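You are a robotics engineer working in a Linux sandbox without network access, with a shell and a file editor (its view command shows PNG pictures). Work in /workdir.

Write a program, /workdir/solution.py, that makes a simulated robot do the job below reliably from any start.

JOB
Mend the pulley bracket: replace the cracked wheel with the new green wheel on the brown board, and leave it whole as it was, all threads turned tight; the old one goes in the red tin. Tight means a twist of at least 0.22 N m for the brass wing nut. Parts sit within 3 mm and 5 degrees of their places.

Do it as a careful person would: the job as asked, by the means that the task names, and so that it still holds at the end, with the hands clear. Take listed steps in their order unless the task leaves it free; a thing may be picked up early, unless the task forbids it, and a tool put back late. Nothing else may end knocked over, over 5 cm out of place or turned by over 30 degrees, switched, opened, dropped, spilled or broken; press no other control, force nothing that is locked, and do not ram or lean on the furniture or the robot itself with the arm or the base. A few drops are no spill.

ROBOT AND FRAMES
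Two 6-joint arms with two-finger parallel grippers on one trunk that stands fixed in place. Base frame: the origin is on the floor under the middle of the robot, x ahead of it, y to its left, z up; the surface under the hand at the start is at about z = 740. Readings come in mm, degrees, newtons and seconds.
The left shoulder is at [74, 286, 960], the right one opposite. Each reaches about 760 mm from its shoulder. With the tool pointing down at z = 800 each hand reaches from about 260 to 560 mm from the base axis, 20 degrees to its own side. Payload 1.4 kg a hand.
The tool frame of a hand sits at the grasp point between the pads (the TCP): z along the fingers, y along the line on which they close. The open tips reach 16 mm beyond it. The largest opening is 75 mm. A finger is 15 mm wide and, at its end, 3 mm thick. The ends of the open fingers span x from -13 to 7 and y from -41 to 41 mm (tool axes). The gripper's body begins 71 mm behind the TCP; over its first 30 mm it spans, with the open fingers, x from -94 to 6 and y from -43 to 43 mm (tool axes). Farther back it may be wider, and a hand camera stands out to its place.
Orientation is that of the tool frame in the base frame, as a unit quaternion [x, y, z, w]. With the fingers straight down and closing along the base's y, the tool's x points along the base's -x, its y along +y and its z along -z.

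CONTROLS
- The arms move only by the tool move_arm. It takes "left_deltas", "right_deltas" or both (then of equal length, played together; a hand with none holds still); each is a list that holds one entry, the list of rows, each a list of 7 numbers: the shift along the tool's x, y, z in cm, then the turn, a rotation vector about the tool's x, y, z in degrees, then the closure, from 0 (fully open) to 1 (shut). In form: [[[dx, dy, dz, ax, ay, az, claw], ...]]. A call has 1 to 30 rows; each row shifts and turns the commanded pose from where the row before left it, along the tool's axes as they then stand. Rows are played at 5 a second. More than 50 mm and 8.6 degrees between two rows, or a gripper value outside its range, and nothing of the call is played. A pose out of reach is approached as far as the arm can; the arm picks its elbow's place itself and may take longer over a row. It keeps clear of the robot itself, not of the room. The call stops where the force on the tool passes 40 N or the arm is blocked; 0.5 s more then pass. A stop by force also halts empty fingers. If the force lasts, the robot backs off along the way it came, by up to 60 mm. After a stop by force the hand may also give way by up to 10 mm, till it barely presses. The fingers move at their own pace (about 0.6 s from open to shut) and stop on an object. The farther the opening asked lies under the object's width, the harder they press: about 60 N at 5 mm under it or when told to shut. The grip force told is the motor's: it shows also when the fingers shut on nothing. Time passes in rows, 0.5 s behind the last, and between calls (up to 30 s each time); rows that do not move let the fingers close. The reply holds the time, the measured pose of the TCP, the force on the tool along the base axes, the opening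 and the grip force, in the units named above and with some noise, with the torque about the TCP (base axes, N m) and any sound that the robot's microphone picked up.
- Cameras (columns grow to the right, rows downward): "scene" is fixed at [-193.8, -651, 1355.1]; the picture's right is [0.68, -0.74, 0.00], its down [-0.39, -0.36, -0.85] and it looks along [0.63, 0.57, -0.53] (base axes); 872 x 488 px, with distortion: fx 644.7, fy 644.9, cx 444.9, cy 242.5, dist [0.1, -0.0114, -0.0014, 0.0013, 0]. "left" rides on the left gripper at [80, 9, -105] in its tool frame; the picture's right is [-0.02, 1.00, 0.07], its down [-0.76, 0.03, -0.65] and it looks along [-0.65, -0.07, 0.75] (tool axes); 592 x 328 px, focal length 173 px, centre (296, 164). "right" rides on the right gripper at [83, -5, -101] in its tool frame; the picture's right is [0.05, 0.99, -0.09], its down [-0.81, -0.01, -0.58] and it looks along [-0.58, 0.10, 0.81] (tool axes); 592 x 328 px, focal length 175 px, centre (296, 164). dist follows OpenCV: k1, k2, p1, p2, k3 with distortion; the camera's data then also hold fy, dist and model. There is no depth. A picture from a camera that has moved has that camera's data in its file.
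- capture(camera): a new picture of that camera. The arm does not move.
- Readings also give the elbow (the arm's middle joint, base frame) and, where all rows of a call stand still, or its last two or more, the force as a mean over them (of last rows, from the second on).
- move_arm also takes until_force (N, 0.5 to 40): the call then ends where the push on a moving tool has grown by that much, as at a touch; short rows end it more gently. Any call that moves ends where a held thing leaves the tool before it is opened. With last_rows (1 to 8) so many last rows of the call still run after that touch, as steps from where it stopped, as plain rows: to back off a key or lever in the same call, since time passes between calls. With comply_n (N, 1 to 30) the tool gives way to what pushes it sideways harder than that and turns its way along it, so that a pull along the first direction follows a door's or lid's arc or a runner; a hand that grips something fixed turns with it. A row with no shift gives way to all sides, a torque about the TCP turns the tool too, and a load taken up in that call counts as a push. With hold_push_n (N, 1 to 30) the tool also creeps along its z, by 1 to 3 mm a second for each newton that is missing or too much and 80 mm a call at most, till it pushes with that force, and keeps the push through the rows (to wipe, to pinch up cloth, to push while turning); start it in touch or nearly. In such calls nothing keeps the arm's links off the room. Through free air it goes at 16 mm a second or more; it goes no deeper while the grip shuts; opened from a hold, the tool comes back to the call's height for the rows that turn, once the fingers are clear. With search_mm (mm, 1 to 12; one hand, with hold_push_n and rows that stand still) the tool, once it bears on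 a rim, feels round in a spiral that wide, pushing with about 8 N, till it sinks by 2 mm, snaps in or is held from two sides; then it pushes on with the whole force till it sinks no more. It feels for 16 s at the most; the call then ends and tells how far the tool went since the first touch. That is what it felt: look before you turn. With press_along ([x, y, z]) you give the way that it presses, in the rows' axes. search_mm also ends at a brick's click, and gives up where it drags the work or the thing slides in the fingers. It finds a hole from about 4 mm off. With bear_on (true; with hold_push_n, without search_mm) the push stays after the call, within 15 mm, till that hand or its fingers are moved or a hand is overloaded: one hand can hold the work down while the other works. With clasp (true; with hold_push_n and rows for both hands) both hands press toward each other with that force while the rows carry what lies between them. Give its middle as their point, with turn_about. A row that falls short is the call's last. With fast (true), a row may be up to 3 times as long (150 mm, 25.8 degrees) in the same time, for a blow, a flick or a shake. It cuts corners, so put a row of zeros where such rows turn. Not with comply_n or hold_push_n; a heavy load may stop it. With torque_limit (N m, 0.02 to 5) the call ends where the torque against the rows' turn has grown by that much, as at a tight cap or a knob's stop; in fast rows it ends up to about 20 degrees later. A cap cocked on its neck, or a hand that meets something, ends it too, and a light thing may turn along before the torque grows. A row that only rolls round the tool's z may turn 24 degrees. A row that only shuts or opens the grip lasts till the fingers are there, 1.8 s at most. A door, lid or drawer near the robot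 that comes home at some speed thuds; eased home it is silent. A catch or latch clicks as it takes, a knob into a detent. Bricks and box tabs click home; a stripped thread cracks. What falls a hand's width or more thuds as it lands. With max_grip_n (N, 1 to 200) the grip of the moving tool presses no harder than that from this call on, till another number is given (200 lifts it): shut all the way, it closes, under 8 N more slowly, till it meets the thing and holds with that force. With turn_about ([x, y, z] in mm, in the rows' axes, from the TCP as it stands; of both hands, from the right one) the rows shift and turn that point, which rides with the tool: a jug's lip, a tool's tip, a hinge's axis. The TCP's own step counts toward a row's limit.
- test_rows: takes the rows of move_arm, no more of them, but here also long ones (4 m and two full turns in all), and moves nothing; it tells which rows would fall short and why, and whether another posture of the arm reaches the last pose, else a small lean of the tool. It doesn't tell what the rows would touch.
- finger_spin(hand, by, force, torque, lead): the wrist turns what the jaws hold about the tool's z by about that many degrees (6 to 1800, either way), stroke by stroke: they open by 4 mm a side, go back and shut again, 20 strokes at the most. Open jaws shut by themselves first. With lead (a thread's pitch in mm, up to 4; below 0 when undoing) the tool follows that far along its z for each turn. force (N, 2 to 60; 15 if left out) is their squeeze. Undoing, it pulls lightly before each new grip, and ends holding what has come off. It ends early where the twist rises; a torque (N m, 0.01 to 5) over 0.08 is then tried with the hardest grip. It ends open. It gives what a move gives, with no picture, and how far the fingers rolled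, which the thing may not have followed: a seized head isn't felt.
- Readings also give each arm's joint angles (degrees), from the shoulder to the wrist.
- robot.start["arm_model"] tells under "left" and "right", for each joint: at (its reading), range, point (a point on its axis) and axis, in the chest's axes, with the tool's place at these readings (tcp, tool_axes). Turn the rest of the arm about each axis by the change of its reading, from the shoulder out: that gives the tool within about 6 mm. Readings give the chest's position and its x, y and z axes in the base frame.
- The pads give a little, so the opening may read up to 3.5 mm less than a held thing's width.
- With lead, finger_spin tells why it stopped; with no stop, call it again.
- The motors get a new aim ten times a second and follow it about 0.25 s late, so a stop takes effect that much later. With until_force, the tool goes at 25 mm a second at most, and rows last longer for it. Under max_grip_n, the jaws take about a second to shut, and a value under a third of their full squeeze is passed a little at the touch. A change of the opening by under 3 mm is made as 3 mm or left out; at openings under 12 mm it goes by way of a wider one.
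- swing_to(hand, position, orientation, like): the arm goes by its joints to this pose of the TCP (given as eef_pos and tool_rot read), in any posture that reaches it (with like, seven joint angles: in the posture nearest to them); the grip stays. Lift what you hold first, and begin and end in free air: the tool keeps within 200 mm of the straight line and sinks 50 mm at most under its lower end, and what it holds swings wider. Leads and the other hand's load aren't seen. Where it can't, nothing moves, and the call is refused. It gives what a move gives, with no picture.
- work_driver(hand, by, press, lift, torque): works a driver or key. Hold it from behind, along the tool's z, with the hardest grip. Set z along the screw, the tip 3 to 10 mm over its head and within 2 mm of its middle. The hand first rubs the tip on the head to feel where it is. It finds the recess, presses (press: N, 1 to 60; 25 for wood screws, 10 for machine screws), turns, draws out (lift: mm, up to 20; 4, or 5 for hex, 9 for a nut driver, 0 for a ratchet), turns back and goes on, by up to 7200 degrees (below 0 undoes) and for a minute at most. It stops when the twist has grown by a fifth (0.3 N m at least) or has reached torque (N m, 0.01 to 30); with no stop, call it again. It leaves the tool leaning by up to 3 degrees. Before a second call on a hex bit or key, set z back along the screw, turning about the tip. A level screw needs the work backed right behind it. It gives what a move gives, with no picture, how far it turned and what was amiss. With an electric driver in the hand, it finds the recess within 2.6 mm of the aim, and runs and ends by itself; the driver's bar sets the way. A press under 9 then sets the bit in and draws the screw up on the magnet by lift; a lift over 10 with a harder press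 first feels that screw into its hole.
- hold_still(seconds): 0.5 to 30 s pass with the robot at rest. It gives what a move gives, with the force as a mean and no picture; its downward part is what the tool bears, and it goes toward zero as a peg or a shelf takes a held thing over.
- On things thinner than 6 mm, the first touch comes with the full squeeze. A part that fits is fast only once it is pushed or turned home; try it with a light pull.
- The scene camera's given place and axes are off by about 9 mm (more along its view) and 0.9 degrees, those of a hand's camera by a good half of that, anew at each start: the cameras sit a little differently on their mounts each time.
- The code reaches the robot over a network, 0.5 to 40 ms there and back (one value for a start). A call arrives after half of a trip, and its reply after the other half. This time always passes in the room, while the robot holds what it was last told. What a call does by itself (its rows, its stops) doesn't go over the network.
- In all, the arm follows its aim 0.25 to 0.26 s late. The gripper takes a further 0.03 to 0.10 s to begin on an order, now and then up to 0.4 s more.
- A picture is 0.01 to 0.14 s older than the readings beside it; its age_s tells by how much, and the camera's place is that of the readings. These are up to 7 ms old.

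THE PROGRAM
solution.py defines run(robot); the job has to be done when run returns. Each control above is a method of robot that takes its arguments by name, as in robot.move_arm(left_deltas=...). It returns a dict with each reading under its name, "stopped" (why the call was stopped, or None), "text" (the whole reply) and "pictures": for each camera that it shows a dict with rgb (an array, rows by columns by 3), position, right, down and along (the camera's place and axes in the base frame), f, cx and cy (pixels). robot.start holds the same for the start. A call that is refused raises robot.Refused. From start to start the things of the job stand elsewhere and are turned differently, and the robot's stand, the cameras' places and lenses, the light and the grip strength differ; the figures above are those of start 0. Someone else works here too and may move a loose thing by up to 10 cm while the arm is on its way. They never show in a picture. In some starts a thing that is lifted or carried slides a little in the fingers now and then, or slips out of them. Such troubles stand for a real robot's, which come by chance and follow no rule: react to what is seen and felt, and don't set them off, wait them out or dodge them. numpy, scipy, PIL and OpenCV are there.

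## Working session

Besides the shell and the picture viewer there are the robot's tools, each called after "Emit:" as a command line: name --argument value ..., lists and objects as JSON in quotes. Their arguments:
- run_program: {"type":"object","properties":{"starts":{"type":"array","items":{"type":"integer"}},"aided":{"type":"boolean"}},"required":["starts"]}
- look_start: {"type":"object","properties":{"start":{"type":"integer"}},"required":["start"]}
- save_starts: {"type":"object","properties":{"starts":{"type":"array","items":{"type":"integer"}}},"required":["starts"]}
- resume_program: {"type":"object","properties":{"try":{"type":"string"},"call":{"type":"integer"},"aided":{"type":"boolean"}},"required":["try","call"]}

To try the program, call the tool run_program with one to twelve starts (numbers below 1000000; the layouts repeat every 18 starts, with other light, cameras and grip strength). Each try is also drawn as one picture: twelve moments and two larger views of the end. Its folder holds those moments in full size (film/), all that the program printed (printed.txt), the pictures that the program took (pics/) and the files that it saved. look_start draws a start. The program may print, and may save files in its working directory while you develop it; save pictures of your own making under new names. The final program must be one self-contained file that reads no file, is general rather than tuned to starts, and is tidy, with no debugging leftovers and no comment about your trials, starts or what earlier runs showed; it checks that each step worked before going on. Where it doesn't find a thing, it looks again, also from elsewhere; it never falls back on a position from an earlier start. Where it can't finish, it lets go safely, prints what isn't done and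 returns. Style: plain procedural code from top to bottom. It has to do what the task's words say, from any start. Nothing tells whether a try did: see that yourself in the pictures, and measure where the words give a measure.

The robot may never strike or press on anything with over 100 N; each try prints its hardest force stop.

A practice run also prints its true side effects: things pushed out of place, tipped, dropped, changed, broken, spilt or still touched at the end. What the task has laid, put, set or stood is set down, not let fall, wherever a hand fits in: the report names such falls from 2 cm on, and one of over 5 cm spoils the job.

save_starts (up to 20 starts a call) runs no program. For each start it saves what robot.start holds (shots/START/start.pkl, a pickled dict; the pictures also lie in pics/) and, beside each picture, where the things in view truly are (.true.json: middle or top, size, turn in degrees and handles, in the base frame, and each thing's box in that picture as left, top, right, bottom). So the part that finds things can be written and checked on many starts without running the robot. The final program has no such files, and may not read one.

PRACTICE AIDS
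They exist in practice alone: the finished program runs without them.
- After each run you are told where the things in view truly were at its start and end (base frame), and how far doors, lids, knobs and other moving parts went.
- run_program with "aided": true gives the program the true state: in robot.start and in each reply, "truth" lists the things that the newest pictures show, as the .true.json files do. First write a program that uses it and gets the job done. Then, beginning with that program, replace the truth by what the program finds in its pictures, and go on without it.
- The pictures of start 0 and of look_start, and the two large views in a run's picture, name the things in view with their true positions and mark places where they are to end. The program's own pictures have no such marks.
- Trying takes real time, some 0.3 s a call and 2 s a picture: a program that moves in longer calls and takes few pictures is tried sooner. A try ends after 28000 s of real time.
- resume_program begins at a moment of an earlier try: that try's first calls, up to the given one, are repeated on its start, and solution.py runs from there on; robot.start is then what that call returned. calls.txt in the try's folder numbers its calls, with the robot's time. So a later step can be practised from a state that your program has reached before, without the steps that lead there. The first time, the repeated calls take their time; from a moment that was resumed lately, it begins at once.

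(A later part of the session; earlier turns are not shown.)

Emit:
run_program --starts '[8]' --aided true

```text
start 8: the program ran to its end; ended at 143 s after 124 calls; force stops 9, the hardest at 56 N; side effects: none; picture: runs/006_start8/film.png
truly, at the start (base frame, mm): green wheel middle [455.0, 168.0, 768.0], turned -87.0 degrees; green wheel middle [458.0, 102.0, 768.0], turned -87.0 degrees; green wheel middle [479.0, -275.0, 762.0], turned 173.0 degrees; green wheel middle [464.0, -30.0, 768.0], turned -87.0 degrees; keeper bar middle [460.0, 69.0, 781.0], turned -87.0 degrees; brass wing nut middle [453.0, 224.0, 795.0], turned -87.0 degrees; thread cap middle [453.0, 224.0, 818.0], turned -87.0 degrees; brass wing nut middle [467.0, -86.0, 795.0], turned -87.0 degrees; thread cap middle [467.0, -86.0, 818.0], turned -87.0 degrees; cracked wheel middle [461.0, 36.0, 768.0], turned -87.0 degrees; red tin top [398.0, 396.0, 758.0], turned 101.0 degrees; washing line bracket middle [460.0, 69.0, 789.0], turned -87.0 degrees; red tin middle [398.0, 396.0, 769.0], turned 101.0 degrees; brown board middle [420.0, 67.0, 753.0], turned -87.0 degrees; pulley bracket leaflet middle [665.0, 93.0, 878.0], turned -93.0 degrees; hall door middle [-14.0, -712.0, 1005.0], turned to 0.0 degrees (shut 0.0, open 100.0)
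truly, at the end (base frame, mm): green wheel middle [420.0, 115.0, 769.0], turned -93.0 degrees; green wheel middle [416.0, 49.0, 771.0], turned -93.0 degrees; green wheel middle [408.0, -83.0, 773.0], turned -94.0 degrees; keeper bar middle [414.0, 16.0, 785.0], turned -93.0 degrees; brass wing nut middle [423.0, 171.0, 796.0], turned -93.0 degrees; thread cap middle [423.0, 172.0, 819.0], turned -93.0 degrees; brass wing nut middle [405.0, -138.0, 802.0], turned -102.0 degrees; thread cap middle [405.0, -138.0, 824.0], turned -101.0 degrees; cracked wheel middle [412.0, -16.0, 772.0], turned -93.0 degrees; red tin top [380.0, 357.0, 758.0], turned 97.0 degrees; red tin middle [380.0, 357.0, 769.0], turned 97.0 degrees; brown board middle [380.0, 27.0, 753.0], turned -91.0 degrees; washing line bracket middle [414.0, 17.0, 792.0], turned -93.0 degrees; pulley bracket leaflet middle [665.0, 93.0, 878.0], turned -93.0 degrees
truly, parts that move: hall door turns from 0 (shut) to 100 (open) degrees: 0 at the start, 0 to 0 on the way, 0 at the end
```

```bash
cd /workdir; cat > dev/lg <<'E'
#!/bin/bash
d=$(ls -d /workdir/runs/$1* | tail -1); sed 's/array//g; s/  */ /g; s/\[ /[/g; s/ \]/]/g; s/\. / /g; s/\.\]/]/g; s/ ,/,/g' $d/log.txt | cut -c1-${2:-230}
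E
chmod +x dev/lg; dev/lg
```

```text
[2 2s] find left 0.84 [(0.93, 838)]
[4 5s] find right 0.98 [(0.92, 728)]
[6 7s] look left 0.92 998 [-0.07 -1.17 0.32 -0.24 -0.16 -0.18]
[6 7s] [458.28 73.02 753.91 3.48 0.01 0.04 1.2 -1.4 -0.67 0.66]
[8 10s] look left 0.93 742 [1.25 0.56 0.17 -0.24 -0.43 0.29]
[8 10s] [454.78 70.15 754.53 1.69 -0.09 -0.02 1.05 -0.9 0.99 0.59]
[10 12s] look left 0.92 1332 [-0.13 -0.57 0.84 -0.18 0.34 -0.45]
[10 12s] [455.15 70.43 753.92 1.94 -0.07 0.03 1 -0.89 0.81 0.56]
[11 13s] at [-79.99 154.59 13.51] dq [-0.03 -0.09 -0.03 0.16 -0.22 -0.17] F [-3.3 1.2 0.6] [0.03 0.03 -0.02] op 20.30
[15 18s] at [-79.19 154.76 14.82] dq [-0.03 0.3 -0.3 0.49 -0.06 0.01] F [-1.3 0.3 -0.1] [-0.03 0.01 0] op 20.30
[16 18s] look left 0.91 1264 [-0.09 0.82 0.6 0.14 0.27 0.23]
[20 22s] at [-79.89 154.91 14.32] dq [0.05 0.14 -0.15 0.2 0.02 -0.17] F [1.7 0.3 -0.9] [-0.01 0.01 -0.02] op 20.30
[22 25s] 10 at [-79.43 154.69 10.19] dq [0.04 -0.03 0.1 0 -0.01 -0.16] F [0.6 0.4 0.9] [-0.02 0.02 0.01] op 20.30
[24 27s] 8 at [-79.84 154.51 8.58] dq [0.1 0.09 0.04 -0.06 -0.01 -0.22] F [0 0.3 1.8] [0.01 0.02 0.01] op 20.30
[26 29s] 6 at [-79.96 154.64 7.98] dq [0.13 0.31 0.23 -0.62 0.08 -0.2] F [-4 0.5 10.9] [0.07 0.07 -0.01] op 20.60
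[28 31s] 4 at [-80.06 154.65 7.58] dq [0.14 0.63 0.28 -1 0.08 -0.19] F [-3.1 2 15.7] [0.07 0.1 -0.03] op 20.60
[30 34s] 2 at [-80.06 155.76 7.18] dq [-0.02 0.92 0.43 -1.56 0.13 -0.24] F [-4.1 0.7 23.3] [0.08 0.22 -0.03] op 20.60
[31 34s] look left 0.92 1234 [0.31 -0.44 1.78 -0.13 -0.24 0.01]
[33 36s] 0 at [-80.66 154.7 6.78] dq [0.23 1.33 0.31 -1.77 0.22 -0.12] F [-5.6 0.6 28.5] [0.07 0.21 -0.02] op 20.60
[35 38s] -4 at [-82.44 155.48 3.27] dq [0.17 1.48 0.38 -2.48 0.19 -0.15] F [-6.8 1.2 34.3] [0.04 0.19 -0.01] op 20.60
[36 39s] >> stops so far: 1, the hardest at 51 N | stopped in row 2 (left hand): the force on the tool passed its limit at 51 N (the readings are from after the stop); the commanded pose is now the measured one
[37 40s] >> stops so far: 1, the hardest at 51 N
[37 40s] -10 at [-80.04 155.69 7.29] dq [-0 -0.02 0.02 -0.01 -0 -0] F [-4.4 2 19.5] [-0.07 0.11 0] op 20.30
[38 41s] >> stops so far: 2, the hardest at 51 N | stopped in row 2 (left hand): the force on the tool passed its limit at 49 N (the readings are from after the stop); the commanded pose is now the measured one
[39 42s] >> stops so far: 2, the hardest at 51 N
[39 42s] -20 at [-79.97 155.59 7.29] dq [0.02 0.07 -0.14 0.2 0.04 0.01] F [-4.3 1.3 18.5] [-0.07 0.09 -0.03] op 20.30
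[40 42s] look left 0.92 1240 [0.29 -0.41 1.6 -0.05 -0.16 -0.09]
[41 44s] >> stops so far: 2, the hardest at 51 N
[42 46s] >> stops so far: 2, the hardest at 51 N
[43 46s] look right 0.92 1116 [5.1 -2.51 1.12 -0.59 -0.19 -0.16]
[43 46s] [446.02 65.55 755.46 2.55 -0.03 0.07 3.51 0.61 -3.56 0.59]
[44 48s] >> stops so far: 2, the hardest at 51 N
[45 48s] look right 0.93 591 [0.49 0.01 -0.23 0.09 -0.31 -0.12]
[45 48s] [445.92 65.69 755.15 2.71 -0.01 0.09 3.38 0.69 -3.69 0.5]
[46 50s] >> stops so far: 2, the hardest at 51 N
[47 50s] look right 0.95 1340 [-0.52 -0.9 0.35 0.06 0.56 0.32]
[47 50s] [445.56 65.92 754.05 2.75 0.05 0.23 3.23 0.63 -3.76 0.51]
[48 52s] >> stops so far: 2, the hardest at 51 N
[48 52s] at [-79.33 -156.48 14.94] dq [0.31 0.03 0.29 -0.52 0.18 0.22] F [-0.9 -0.4 1.3] [-0.01 0.02 0.03] op 19.60
[49 53s] >> stops so far: 2, the hardest at 51 N
[49 53s] at [-80.25 -155.07 13.7] dq [0.01 0 -0.09 0.1 0.07 0.08] F [0.2 0 0.1] [-0.02 0.02 -0.02] op 19.60
[50 53s] look right 0.96 1335 [-0.22 -0.34 1.09 -0.03 -0.01 -0.11]
[51 54s] >> stops so far: 2, the hardest at 51 N
[52 55s] >> stops so far: 2, the hardest at 51 N
[53 56s] >> stops so far: 2, the hardest at 51 N
[54 57s] >> stops so far: 2, the hardest at 51 N
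[54 57s] at [-79.76 -154.95 13.78] dq [0.02 -0.08 0.08 -0.01 0.01 -0.01] F [0.5 -1.1 0.5] [-0.01 0 0] op 19.60
[55 58s] >> stops so far: 2, the hardest at 51 N
[56 60s] >> stops so far: 2, the hardest at 51 N
[56 60s] 10 at [-80.89 -154.64 11.57] dq [-0.16 0.37 -0.16 -0.15 -0.1 -0.05] F [1 -0.8 1.3] [-0.03 0.01 0.02] op 19.60
[57 61s] >> stops so far: 2, the hardest at 51 N
[58 62s] >> stops so far: 2, the hardest at 51 N
[58 62s] 8 at [-79.95 -155.26 8.87] dq [0.08 0.08 0.16 -0.36 0.07 -0.09] F [-1.4 -1.5 2.7] [0.01 0.01 0] op 19.60
[59 63s] >> stops so far: 2, the hardest at 51 N
[60 64s] >> stops so far: 2, the hardest at 51 N
[60 64s] 6 at [-80.67 -154.76 8.27] dq [-0.09 0.4 0.02 -0.46 -0.03 -0.11] F [-1.3 -0.5 6.1] [-0.07 0.07 0.02] op 19.60
[61 65s] >> stops so far: 2, the hardest at 51 N
[62 66s] >> stops so far: 2, the hardest at 51 N
[62 66s] 4 at [-80.97 -154.85 7.37] dq [-0.1 0.62 -0.02 -0.64 -0.01 -0.01] F [-1.5 -0.8 12.9] [-0.16 0.18 -0.01] op 19.60
[63 68s] >> stops so far: 2, the hardest at 51 N
[64 69s] >> stops so far: 2, the hardest at 51 N
[64 69s] 2 at [-80.55 -155.38 7.1] dq [-0.01 0.78 0.27 -1.25 -0.03 -0.04] F [-3 -2.3 16.2] [-0.1 0.16 -0.02] op 19.60
[65 69s] look right 0.96 1290 [-0.18 0.93 1.89 0.07 0.04 0.06]
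[66 70s] >> stops so far: 2, the hardest at 51 N
[67 71s] >> stops so far: 2, the hardest at 51 N
[67 71s] 0 at [-81.06 -155.27 6.42] dq [-0.03 0.99 0.33 -1.61 0.04 0.02] F [-3.5 -1.6 23.2] [-0.17 0.23 0] op 19.60
[68 72s] >> stops so far: 2, the hardest at 51 N
[69 73s] >> stops so far: 2, the hardest at 51 N
[69 73s] -4 at [-81.74 -155.51 4.59] dq [-0.08 1.25 0.64 -2.53 -0.03 -0.04] F [-6.9 -3.9 30.3] [-0.08 0.24 -0.07] op 19.60
[70 74s] >> stops so far: 2, the hardest at 51 N
[71 75s] >> stops so far: 2, the hardest at 51 N
[71 75s] -10 at [-82.71 -157.04 1.19] dq [-0.04 1.71 0.72 -3.45 -0.16 -0] F [-7.4 -4.3 37.3] [-0.11 0.23 -0.1] op 19.60
[72 76s] >> stops so far: 3, the hardest at 51 N | stopped in row 2 (right hand): the force on the tool passed its limit at 43 N (the readings are from after the stop); the commanded pose is now the measured one
[73 77s] >> stops so far: 3, the hardest at 51 N
[73 77s] -20 at [-80.85 -155.14 7.06] dq [-0.02 0.04 -0.09 0.14 -0.07 -0] F [-4 -1.8 16.5] [0.01 0.1 0.02] op 19.60
[74 77s] look right 0.96 1291 [0.18 0.8 1.89 0.13 -0.09 0.06]
[75 79s] >> stops so far: 3, the hardest at 51 N
[76 80s] >> stops so far: 3, the hardest at 51 N
[77 82s] >> stops so far: 3, the hardest at 51 N
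[78 83s] >> stops so far: 3, the hardest at 51 N
[79 84s] >> stops so far: 3, the hardest at 51 N
[80 85s] >> stops so far: 3, the hardest at 51 N
[81 85s] look right 0.96 1234 [-0.84 2.68 -1.03 -0.06 -0.42 0.15]
[82 87s] >> stops so far: 3, the hardest at 51 N
[82 87s] at [-0.3 -153.14 65.99] dq [-0.35 0.04 0.42 -0.51 -0.35 -0.22] F [-1.9 -1.4 1] [-0.04 0.01 0.03] op 33.60
[83 88s] >> stops so far: 3, the hardest at 51 N
[84 89s] >> stops so far: 3, the hardest at 51 N
[85 90s] >> stops so far: 3, the hardest at 51 N
[86 91s] >> stops so far: 3, the hardest at 51 N
[87 91s] look right 0.95 1174 [0.19 -1.33 0.04 0.05 0.04 -0.13]
[88 93s] >> stops so far: 3, the hardest at 51 N
[89 94s] >> stops so far: 3, the hardest at 51 N
[90 95s] >> stops so far: 3, the hardest at 51 N
[91 96s] >> stops so far: 3, the hardest at 51 N
[91 96s] at [0.39 -154.13 64.78] dq [-0.08 -0.02 0.22 -0.13 -0.02 -0.02] F [0.4 -0.4 -0.7] [0.01 0.04 0.02] op 33.60
[91 96s] CHECKPOINT 91
[92 98s] >> stops so far: 3, the hardest at 51 N
[92 98s] grip at [-0.26 -154.53 63.82] dq [-0.09 -0.08 0.1 -0.12 -0.09 -0.15] F [0.3 -0.2 0.2] [0.02 0.06 0] op 14.00
[93 98s] look right 0.94 1159 [0.33 -0.35 0.4 0.03 -0.1 -0.12]
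[94 100s] >> stops so far: 3, the hardest at 51 N
[94 100s] 68 [-1 -155.1 64 0.4 1] [([0, 0, 35, -0.6, 0])] at [-0.22 -155.01 65.84] dq [-0 -0.31 0.02 0.08 -0.02 -0.19] F [-1.1 -0.5 -8.1] [0.04 -0.08 -0.03] op 14.00
[95 101s] >> stops so far: 3, the hardest at 51 N
[95 101s] 73 [-1 -154.1 67 0.4 1] [([0, 0, 36, -0.6, 0])] at [0.16 -155.01 68.26] dq [0.05 -0.68 0.02 0.36 0.05 -0.16] F [0.9 1.3 -8.2] [0.07 -0.08 0.02] op 14.00
[96 102s] >> stops so far: 3, the hardest at 51 N
[96 102s] 78 [-4 -154 71 -0.6 1] [([-2, 0.1, 39, -0.6, 1])] at [-2.58 -154.93 73.27] dq [-0.08 -0.57 -0.08 -0.12 0.17 -0.11] F [2.7 2.3 -8.7] [-0.05 -0.16 0.02] op 14.00
[97 103s] >> stops so far: 3, the hardest at 51 N
[97 103s] 83 [-3.9 -153 76 -0.6 1] [([-2, 1.1, 41, -0.6, 2])] at [-2.38 -155.19 77.35] dq [0.01 -0.57 -0.3 0.19 0.27 -0.16] F [2.3 3 -7.8] [-0.15 -0.13 -0.02] op 14.00
[98 104s] >> stops so far: 3, the hardest at 51 N
[98 104s] 88 [-3.9 -153 80 -0.6 1] [([-3, 1.1, 43, -0.6, 3])] at [-2.69 -154.61 81.61] dq [-0.02 -0.43 -0.76 0.7 0.43 -0.08] F [1.8 3.4 -8.2] [-0.18 -0.16 0] op 14.30
[99 105s] >> stops so far: 3, the hardest at 51 N
[99 105s] 93 [-5.9 -151.9 85 -1.6 1] [([-3, 1.1, 46, -0.6, 3])] at [-3.76 -154.07 86.76] dq [-0.11 -0.44 -0.66 0.41 0.55 0.03] F [-0.1 3.1 -9.5] [-0.27 -0.14 0.01] op 14.30
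[100 106s] >> stops so far: 3, the hardest at 51 N
[100 106s] 98 [-5.8 -150.9 89 -1.6 2] [([-2.9, 2.1, 49, -0.6, 4])] at [-3.86 -153.56 91.5] dq [-0.13 -0.64 -0.35 0.1 0.65 -0.02] F [0.6 2.7 -9] [-0.29 -0.1 0.04] op 14.30
[101 107s] >> stops so far: 3, the hardest at 51 N
[101 107s] 103 [-5.8 -150.9 95 -1.6 2] [([-3, 1.1, 52, -0.6, 5])] at [-3.63 -153.28 97.14] dq [-0.17 -0.79 0.07 -0.32 0.61 0.05] F [0.7 4.4 -9] [-0.3 -0.13 0] op 14.30
[102 108s] >> stops so far: 3, the hardest at 51 N
[102 108s] 108 [-5.9 -153.9 100 -2.6 3] [([-3.1, -1.9, 55, -1.6, 6])] at [-4.37 -156.13 101.9] dq [0.05 -0.47 -0.51 -0.15 0.49 0.28] F [-0.1 2.6 -8.5] [-0.28 -0.13 0.05] op 14.30
[103 110s] >> stops so far: 3, the hardest at 51 N
[103 110s] 113 [-5.9 -153.9 104 -3.6 4] [([-3.1, -2.9, 57, -0.6, 7])] at [-4.31 -155.73 105.91] dq [-0 -0.56 -0.59 0.03 0.49 0.35] F [-3.5 0.1 -8.7] [-0.29 -0.19 0.06] op 14.70
[104 111s] >> stops so far: 3, the hardest at 51 N
[104 111s] 118 [-5.9 -153.9 109 -4.6 4] [([-3.1, -2.9, 60, -1.6, 7])] at [-4.28 -155.75 111.34] dq [-0.04 -0.57 -0.46 -0.14 0.38 0.33] F [0.1 3 -9.2] [-0.34 -0.16 0.03] op 14.70
[105 111s] look right 0.41 504 [-1.28 3.26 0.84 0.22 1.3 0.47]
[106 113s] >> stops so far: 3, the hardest at 51 N
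[107 114s] >> stops so far: 4, the hardest at 51 N | stopped in row 4 (right hand): the force on the tool passed its limit at 44 N (the readings are from after the stop); the commanded pose is now the measured one
[108 116s] >> stops so far: 5, the hardest at 51 N | stopped in row 6 (right hand): the force on the tool passed its limit at 51 N (the readings are from after the stop); the commanded pose is now the measured one
[109 119s] >> stops so far: 6, the hardest at 56 N | stopped in row 5 (right hand): the force on the tool passed its limit at 56 N (the readings are from after the stop); the commanded pose is now the measured one
[110 121s] >> stops so far: 7, the hardest at 56 N | stopped in row 5 (right hand): the force on the tool passed its limit at 47 N (the readings are from after the stop); the commanded pose is now the measured one
[111 123s] >> stops so far: 8, the hardest at 56 N | stopped in row 5 (right hand): the force on the tool passed its limit at 50 N (the readings are from after the stop); the commanded pose is now the measured one
[112 123s] look right 0.30 347 [15.85 34.73 27.44 -0.61 -1.22 0.61]
[112 123s] [([-62.4, -207.4, 70, -9.6, 1]), ([-30.5, 101.5, 65, -5.6, 2])]
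[113 126s] >> stops so far: 9, the hardest at 56 N | stopped in row 7 (right hand): the force on the tool passed its limit at 46 N (the readings are from after the stop); the commanded pose is now the measured one
[113 126s] [([-62.4, -207.4, 70, -10.6, 1]), ([-30.5, 101.5, 65, -5.6, 2])] at [-59.79 -208.37 59.28] dq [0 0 0 0 0 0] F [-1.6 -0.6 11.9] [-0.08 0.01 0.05] op 13.60
[114 131s] >> stops so far: 9, the hardest at 56 N
[115 132s] >> stops so far: 9, the hardest at 56 N
[116 132s] look right 0.32 342 [0.6 1.11 -0.65 -0.59 -0.43 0.41]
[116 132s] [([-67.2, -203.2, 91, -14.6, 3]), ([-32.3, 104.6, 67, -6.6, 4])]
[117 134s] >> stops so far: 9, the hardest at 56 N
[118 134s] look right 0.32 365 [4.08 0.89 0.21 -0.25 0.16 1.23]
[119 139s] >> stops so far: 9, the hardest at 56 N
[120 140s] >> stops so far: 9, the hardest at 56 N
[121 141s] >> stops so far: 9, the hardest at 56 N
[122 142s] >> stops so far: 9, the hardest at 56 N
[123 143s] >> stops so far: 9, the hardest at 56 N
[124 143s] look right 0.14 73 [22.17 37.8 12.43 -4.68 11.88 2.96]
[124 143s] CHECKPOINT 124
[124 143s] real 373.02 cpu 6.36
```

```bash
cd /workdir && ls dev dev/src runs && cat dev/build.sh && cat dev/src/a_head.py dev/src/b_arm.py
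```

```text
dev:
base0.py
build.sh
devkit.py
e1.py
e2.py
e3.py
e4.py
lg
mont.py
rv.py
src
t1.py
t2.py
t3.py
t4.py
vis0.py
x1.py

dev/src:
a_head.py
b_arm.py
c_shapes.py
d_vision.py

runs:
002_start8
003_start0
003_start13
003_start2
003_start6
004_start12
005_start8
006_start8
#!/bin/bash
# build.sh [experiment.py] -> dev build with recorder;  build.sh final -> clean build
cd /workdir
if [ "$1" = final ]; then cat dev/src/*.py | grep -v '#DEV' > solution.py
else cat dev/src/*.py $1 dev/devkit.py > solution.py; fi
python3 -c "import solution"
"""Replace the cracked wheel of the pulley bracket.

The work is planned in the board frame: its origin lies on the board under the
middle of the bracket, x points away from the robot, y along the bracket to its
wall plate, z up. Lengths are in mm, angles in degrees, poses are 4x4 matrices.
A hand's pose is that of its pinch point, just behind the fingertips.
"""
import cv2
import numpy as np
from scipy.optimize import least_squares
from scipy.spatial import ConvexHull, cKDTree
from scipy.spatial.transform import Rotation

HANDS = ("left", "right")
SIDE = {"left": 1, "right": -1}
OTHER = {"left": "right", "right": "left"}

# The arm: places of its first joints, link lengths and joint ranges.
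ARM_BASE = np.array([60.0, 300.0, 960.0])
SHOULDER, UPPER_ARM, FOREARM, WRIST, FOREARM_BEND = 20.0, 264.0, 252.2, 73.8, 13.77
WRIST_TO_TCP = np.array([44.0, 0.0, 166.5])
JOINT_LOW = np.array([-145.0, -88.0, 16.0, -88.0, -88.0, -118.0])
JOINT_HIGH = np.array([145.0, 118.0, 175.0, 88.0, 88.0, 118.0])
JOINT_STIFFNESS = np.array([80.0, 80.0, 80.0, 10.0, 10.0, 10.0])
PINCH = np.array([1.0, 0.0, 11.0])
FULL_OPENING = 75.0
# Outline of a finger as its camera sees it: tool x, thickness, tool z.
FINGER = np.array([[-39.1, 0, -33.6], [-16.4, 0, 1.8], [-3.8, 0, 16], [6.7, 0, 16],
                   [7.5, 2.5, 16], [7.3, 5.2, 2.1], [7.5, 7.4, -11.3], [7.5, 15.3, -30.2],
                   [7.5, 21.7, -45.6]])

# The bracket.
AXLES = (-99.0, -33.0, 33.0, 99.0)
STUD_Y, STUD_TOP, AXLE_TOP = 155.0, 68.0, 30.0
WHEEL_SEAT, BAR_SEAT, NUT_SEAT, CAP_SEAT = 6.0, 23.5, 31.5, 55.5

state = {}
arms = {}
parts = {}


class Failed(Exception):
    """A step of the job could not be done."""


# ---------------------------------------------------------------- geometry

def frame(rotation=np.eye(3), place=(0, 0, 0)):
    pose = np.eye(4)
    pose[:3, :3], pose[:3, 3] = rotation, place
    return pose


def shift(x=0.0, y=0.0, z=0.0):
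    return frame(place=(x, y, z))


def turn(axes, degrees):
    return Rotation.from_euler(axes, degrees, degrees=True).as_matrix()


def upright(x, y, z, yaw=0.0):
    return frame(turn("z", yaw), (x, y, z))


def inverse(pose):
    return frame(pose[:3, :3].T, -pose[:3, :3].T @ pose[:3, 3])


def apply(pose, points):
    return np.asarray(points, float) @ pose[:3, :3].T + pose[:3, 3]


def turn_vector(rotation):
    return Rotation.from_matrix(rotation).as_rotvec(degrees=True)


def turn_by(vector):
    return Rotation.from_rotvec(vector, degrees=True).as_matrix()


def difference(pose, other):
    """Shift and turn, in the outer frame, that lead from other to pose."""
    return np.r_[pose[:3, 3] - other[:3, 3], turn_vector(pose[:3, :3] @ other[:3, :3].T)]


def displaced(pose, change):
    return frame(turn_by(change[3:]) @ pose[:3, :3], pose[:3, 3] + change[:3])


def heading(vector):
    return np.degrees(np.arctan2(vector[1], vector[0]))


def wrap(angle, period=360.0):
    return (angle + period / 2) % period - period / 2


def tilt(pose):
    return np.degrees(np.arccos(np.clip(pose[2, 2], -1, 1)))


def length(vector):
    return float(np.linalg.norm(vector))


def hand_pose(place, yaw, lean):
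    """Fingers down and closing level, their tips leaning towards the heading yaw."""
    return frame(turn("ZY", [yaw, 180 - lean]), place)


# ---------------------------------------------------------------- arm model

def forward(hand, joints):
    """Pose of the pinch point in the base frame."""
    pitch = np.cumsum(joints[1:4])
    angles = np.radians(pitch - [0, FOREARM_BEND, 0])
    links = np.array([UPPER_ARM, FOREARM, WRIST])
    out, bearing = SHOULDER + links @ np.sin(angles), np.radians(joints[0])
    wrist = ARM_BASE * [1, SIDE[hand], 1] + [out * np.cos(bearing), out * np.sin(bearing),
                                             links @ np.cos(angles)]
    rotation = turn("ZYX", [joints[0], pitch[2], joints[4]]) @ turn("z", joints[5])
    return frame(rotation, wrist + rotation @ (WRIST_TO_TCP + PINCH))


def joints_for(hand, pose):
    """Joint angles for a pose in the base frame; out of reach, the elbow comes out straight."""
    rotation = pose[:3, :3]
    wrist = pose[:3, 3] - rotation @ (WRIST_TO_TCP + PINCH) - ARM_BASE * [1, SIDE[hand], 1]
    bearing = heading(wrist)
    pitch, side, roll = Rotation.from_matrix(turn("z", -bearing) @ rotation).as_euler("YXZ", True)
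    pitch %= 360
    out = np.hypot(*wrist[:2]) - SHOULDER - WRIST * np.sin(np.radians(pitch))
    up = wrist[2] - WRIST * np.cos(np.radians(pitch))
    cosine = (out ** 2 + up ** 2 - UPPER_ARM ** 2 - FOREARM ** 2) / (2 * UPPER_ARM * FOREARM)
    bend = np.arccos(np.clip(cosine, -1, 1))
    shoulder = heading([up, out]) - heading([UPPER_ARM + FOREARM * np.cos(bend),
                                             FOREARM * np.sin(bend)])
    elbow = np.degrees(bend) + FOREARM_BEND
    return np.array([bearing, shoulder, elbow, pitch - shoulder - elbow, side, roll])


def joint_errors(errors, joints):
    """What the true joint angles have over their readings: offsets and sag."""
    sag = errors[9] * (np.sin(np.radians(joints[1])) - 0.6)
    return np.r_[0, errors[4] + sag, errors[5:9]]


def to_board(hand, joints, errors):
    return inverse(upright(*errors[:4])) @ forward(hand, joints + joint_errors(errors, joints))


def motor_joints(hand, pose):
    """The joint readings at which the hand truly has this pose in the board frame."""
    arm = arms[hand]
    joints = joints_for(hand, upright(*arm["errors"][:4]) @ displaced(pose, -arm["rest"]))
    return joints - joint_errors(arm["errors"], joints)


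def where(hand):
    """True pose of the hand in the board frame."""
    arm = arms[hand]
    return displaced(to_board(hand, joints_for(hand, arm["read"]), arm["errors"]), arm["rest"])


def margin(hand, pose):
    """Degrees that the joint nearest to its end has left at this pose."""
    joints = motor_joints(hand, pose)
    return min(np.min(joints - JOINT_LOW), np.min(JOINT_HIGH - joints))


def bearing_to(hand, place):
    base = apply(inverse(upright(*arms[hand]["errors"][:4])), ARM_BASE * [1, SIDE[hand], 1])
    return heading(np.asarray(place)[:2] - base[:2])


def learn_pose(hand, seen):
    """Refit the board's place and the arm's joint errors to all poses seen so far."""
    arm = arms[hand]
    joints = joints_for(hand, arm["read"])
    if all(np.abs(joints - old).max() > 4 for old, _ in arm["sightings"]):
        arm["sightings"].append((joints, seen))

        def misfit(errors):
            gaps = [difference(pose, to_board(hand, old, errors)) * [1, 1, 1, 4, 4, 4]
                    for old, pose in arm["sightings"][-30:]]
            prior = (errors[4:] - [0, 0, 0, 0, 0, 0.7]) / [0.4, 0.4, 4, 4, 4, 0.4]
            return np.concatenate(gaps + [prior])

        arm["errors"] = least_squares(misfit, arm["errors"], loss="soft_l1", max_nfev=25).x
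    arm["rest"] = difference(seen, to_board(hand, joints, arm["errors"]))


# ---------------------------------------------------------------- motion

def take_readings(reply):
    for hand in HANDS:
        tcp = frame(Rotation.from_quat(reply[hand + "_tool_rot"]).as_matrix(),
                    reply[hand + "_eef_pos"])
        arms[hand].update(read=tcp @ shift(*PINCH), opening=reply[hand + "_opening"],
                          force=np.array(reply[hand + "_wrist_force"]),
                          torque=np.array(reply[hand + "_ft_torque"]))


def play(hand, aims, opening=None, **options):
    """Send the motors through poses in the base frame. False if the robot cut the move short."""
    arm = arms[hand]
    if opening is not None:
        arm["claw"] = float(np.clip(1 - opening / FULL_OPENING, 0, 1))
    for first in range(0, len(aims), 30):
        rows = []
        for aim in aims[first:first + 30]:
            step = shift(*PINCH) @ inverse(arm["aim"]) @ aim @ shift(*-PINCH)
            rows.append(np.r_[step[:3, 3] / 10, turn_vector(step[:3, :3]), arm["claw"]].tolist())
            arm["aim"] = aim
        reply = state["robot"].move_arm(**{hand + "_deltas": [rows]}, **options)
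        take_readings(reply)
        if reply["stopped"] or "out of reach" in reply["text"]:
            arm["aim"] = arm["read"]
            return False
    return True


def line(start, end, speed=150.0, spin=38.0):
    """Poses, one a row, from start to end, easing in and out."""
    change = difference(end, start)
    cruise = 5 * max(length(change[:3]) / speed, length(change[3:]) / spin)
    weights = np.r_[0.5, np.ones(int(np.ceil(max(cruise - 1.3, 0)))), 0.6, 0.2]
    return [displaced(start, change * part) for part in np.cumsum(weights) / weights.sum()]


def aim_for(hand, pose):
    return forward(hand, motor_joints(hand, pose))


def move(hand, *poses, opening=None, speed=150.0, **options):
    """Go through poses in the board frame along straight lines."""
    aims = [arms[hand]["aim"]]
    for pose in poses:
        aims += line(aims[-1], aim_for(hand, pose), speed)
    return play(hand, aims[1:], opening, **options)


def settle(hand, pose, within=0.4, tries=4):
    """In free air, take out what the soft joints leave between the hand and its pose."""
    arm = arms[hand]
    for _ in range(tries):
        gap = difference(pose, where(hand))
        if length(gap[:3]) < within and length(gap[3:]) < 0.6:
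            break
        arm["aim"] = displaced(arm["aim"], 0.8 * difference(arm["read"], arm["aim"]))
        move(hand, pose, speed=40)


def set_fingers(hand, opening, squeeze=200.0):
    play(hand, [arms[hand]["aim"]] * (5 if opening == 0 else 2), opening, max_grip_n=squeeze)
    return arms[hand]["opening"]


def loaded_aim(hand, pose, force, twist=0.0):
    """The aim at which the soft joints press with force (N) and twist (N m) at this pose."""
    joints = motor_joints(hand, pose)
    here = forward(hand, joints)
    load = np.r_[turn("z", arms[hand]["errors"][3]) @ force / 1000, 0, 0, np.radians(twist)]
    work = np.array([difference(forward(hand, joints + step), here) @ load
                     for step in 0.01 * np.eye(6)])
    torques = work / np.radians(0.01)
    return forward(hand, joints + np.degrees(torques / JOINT_STIFFNESS))
```

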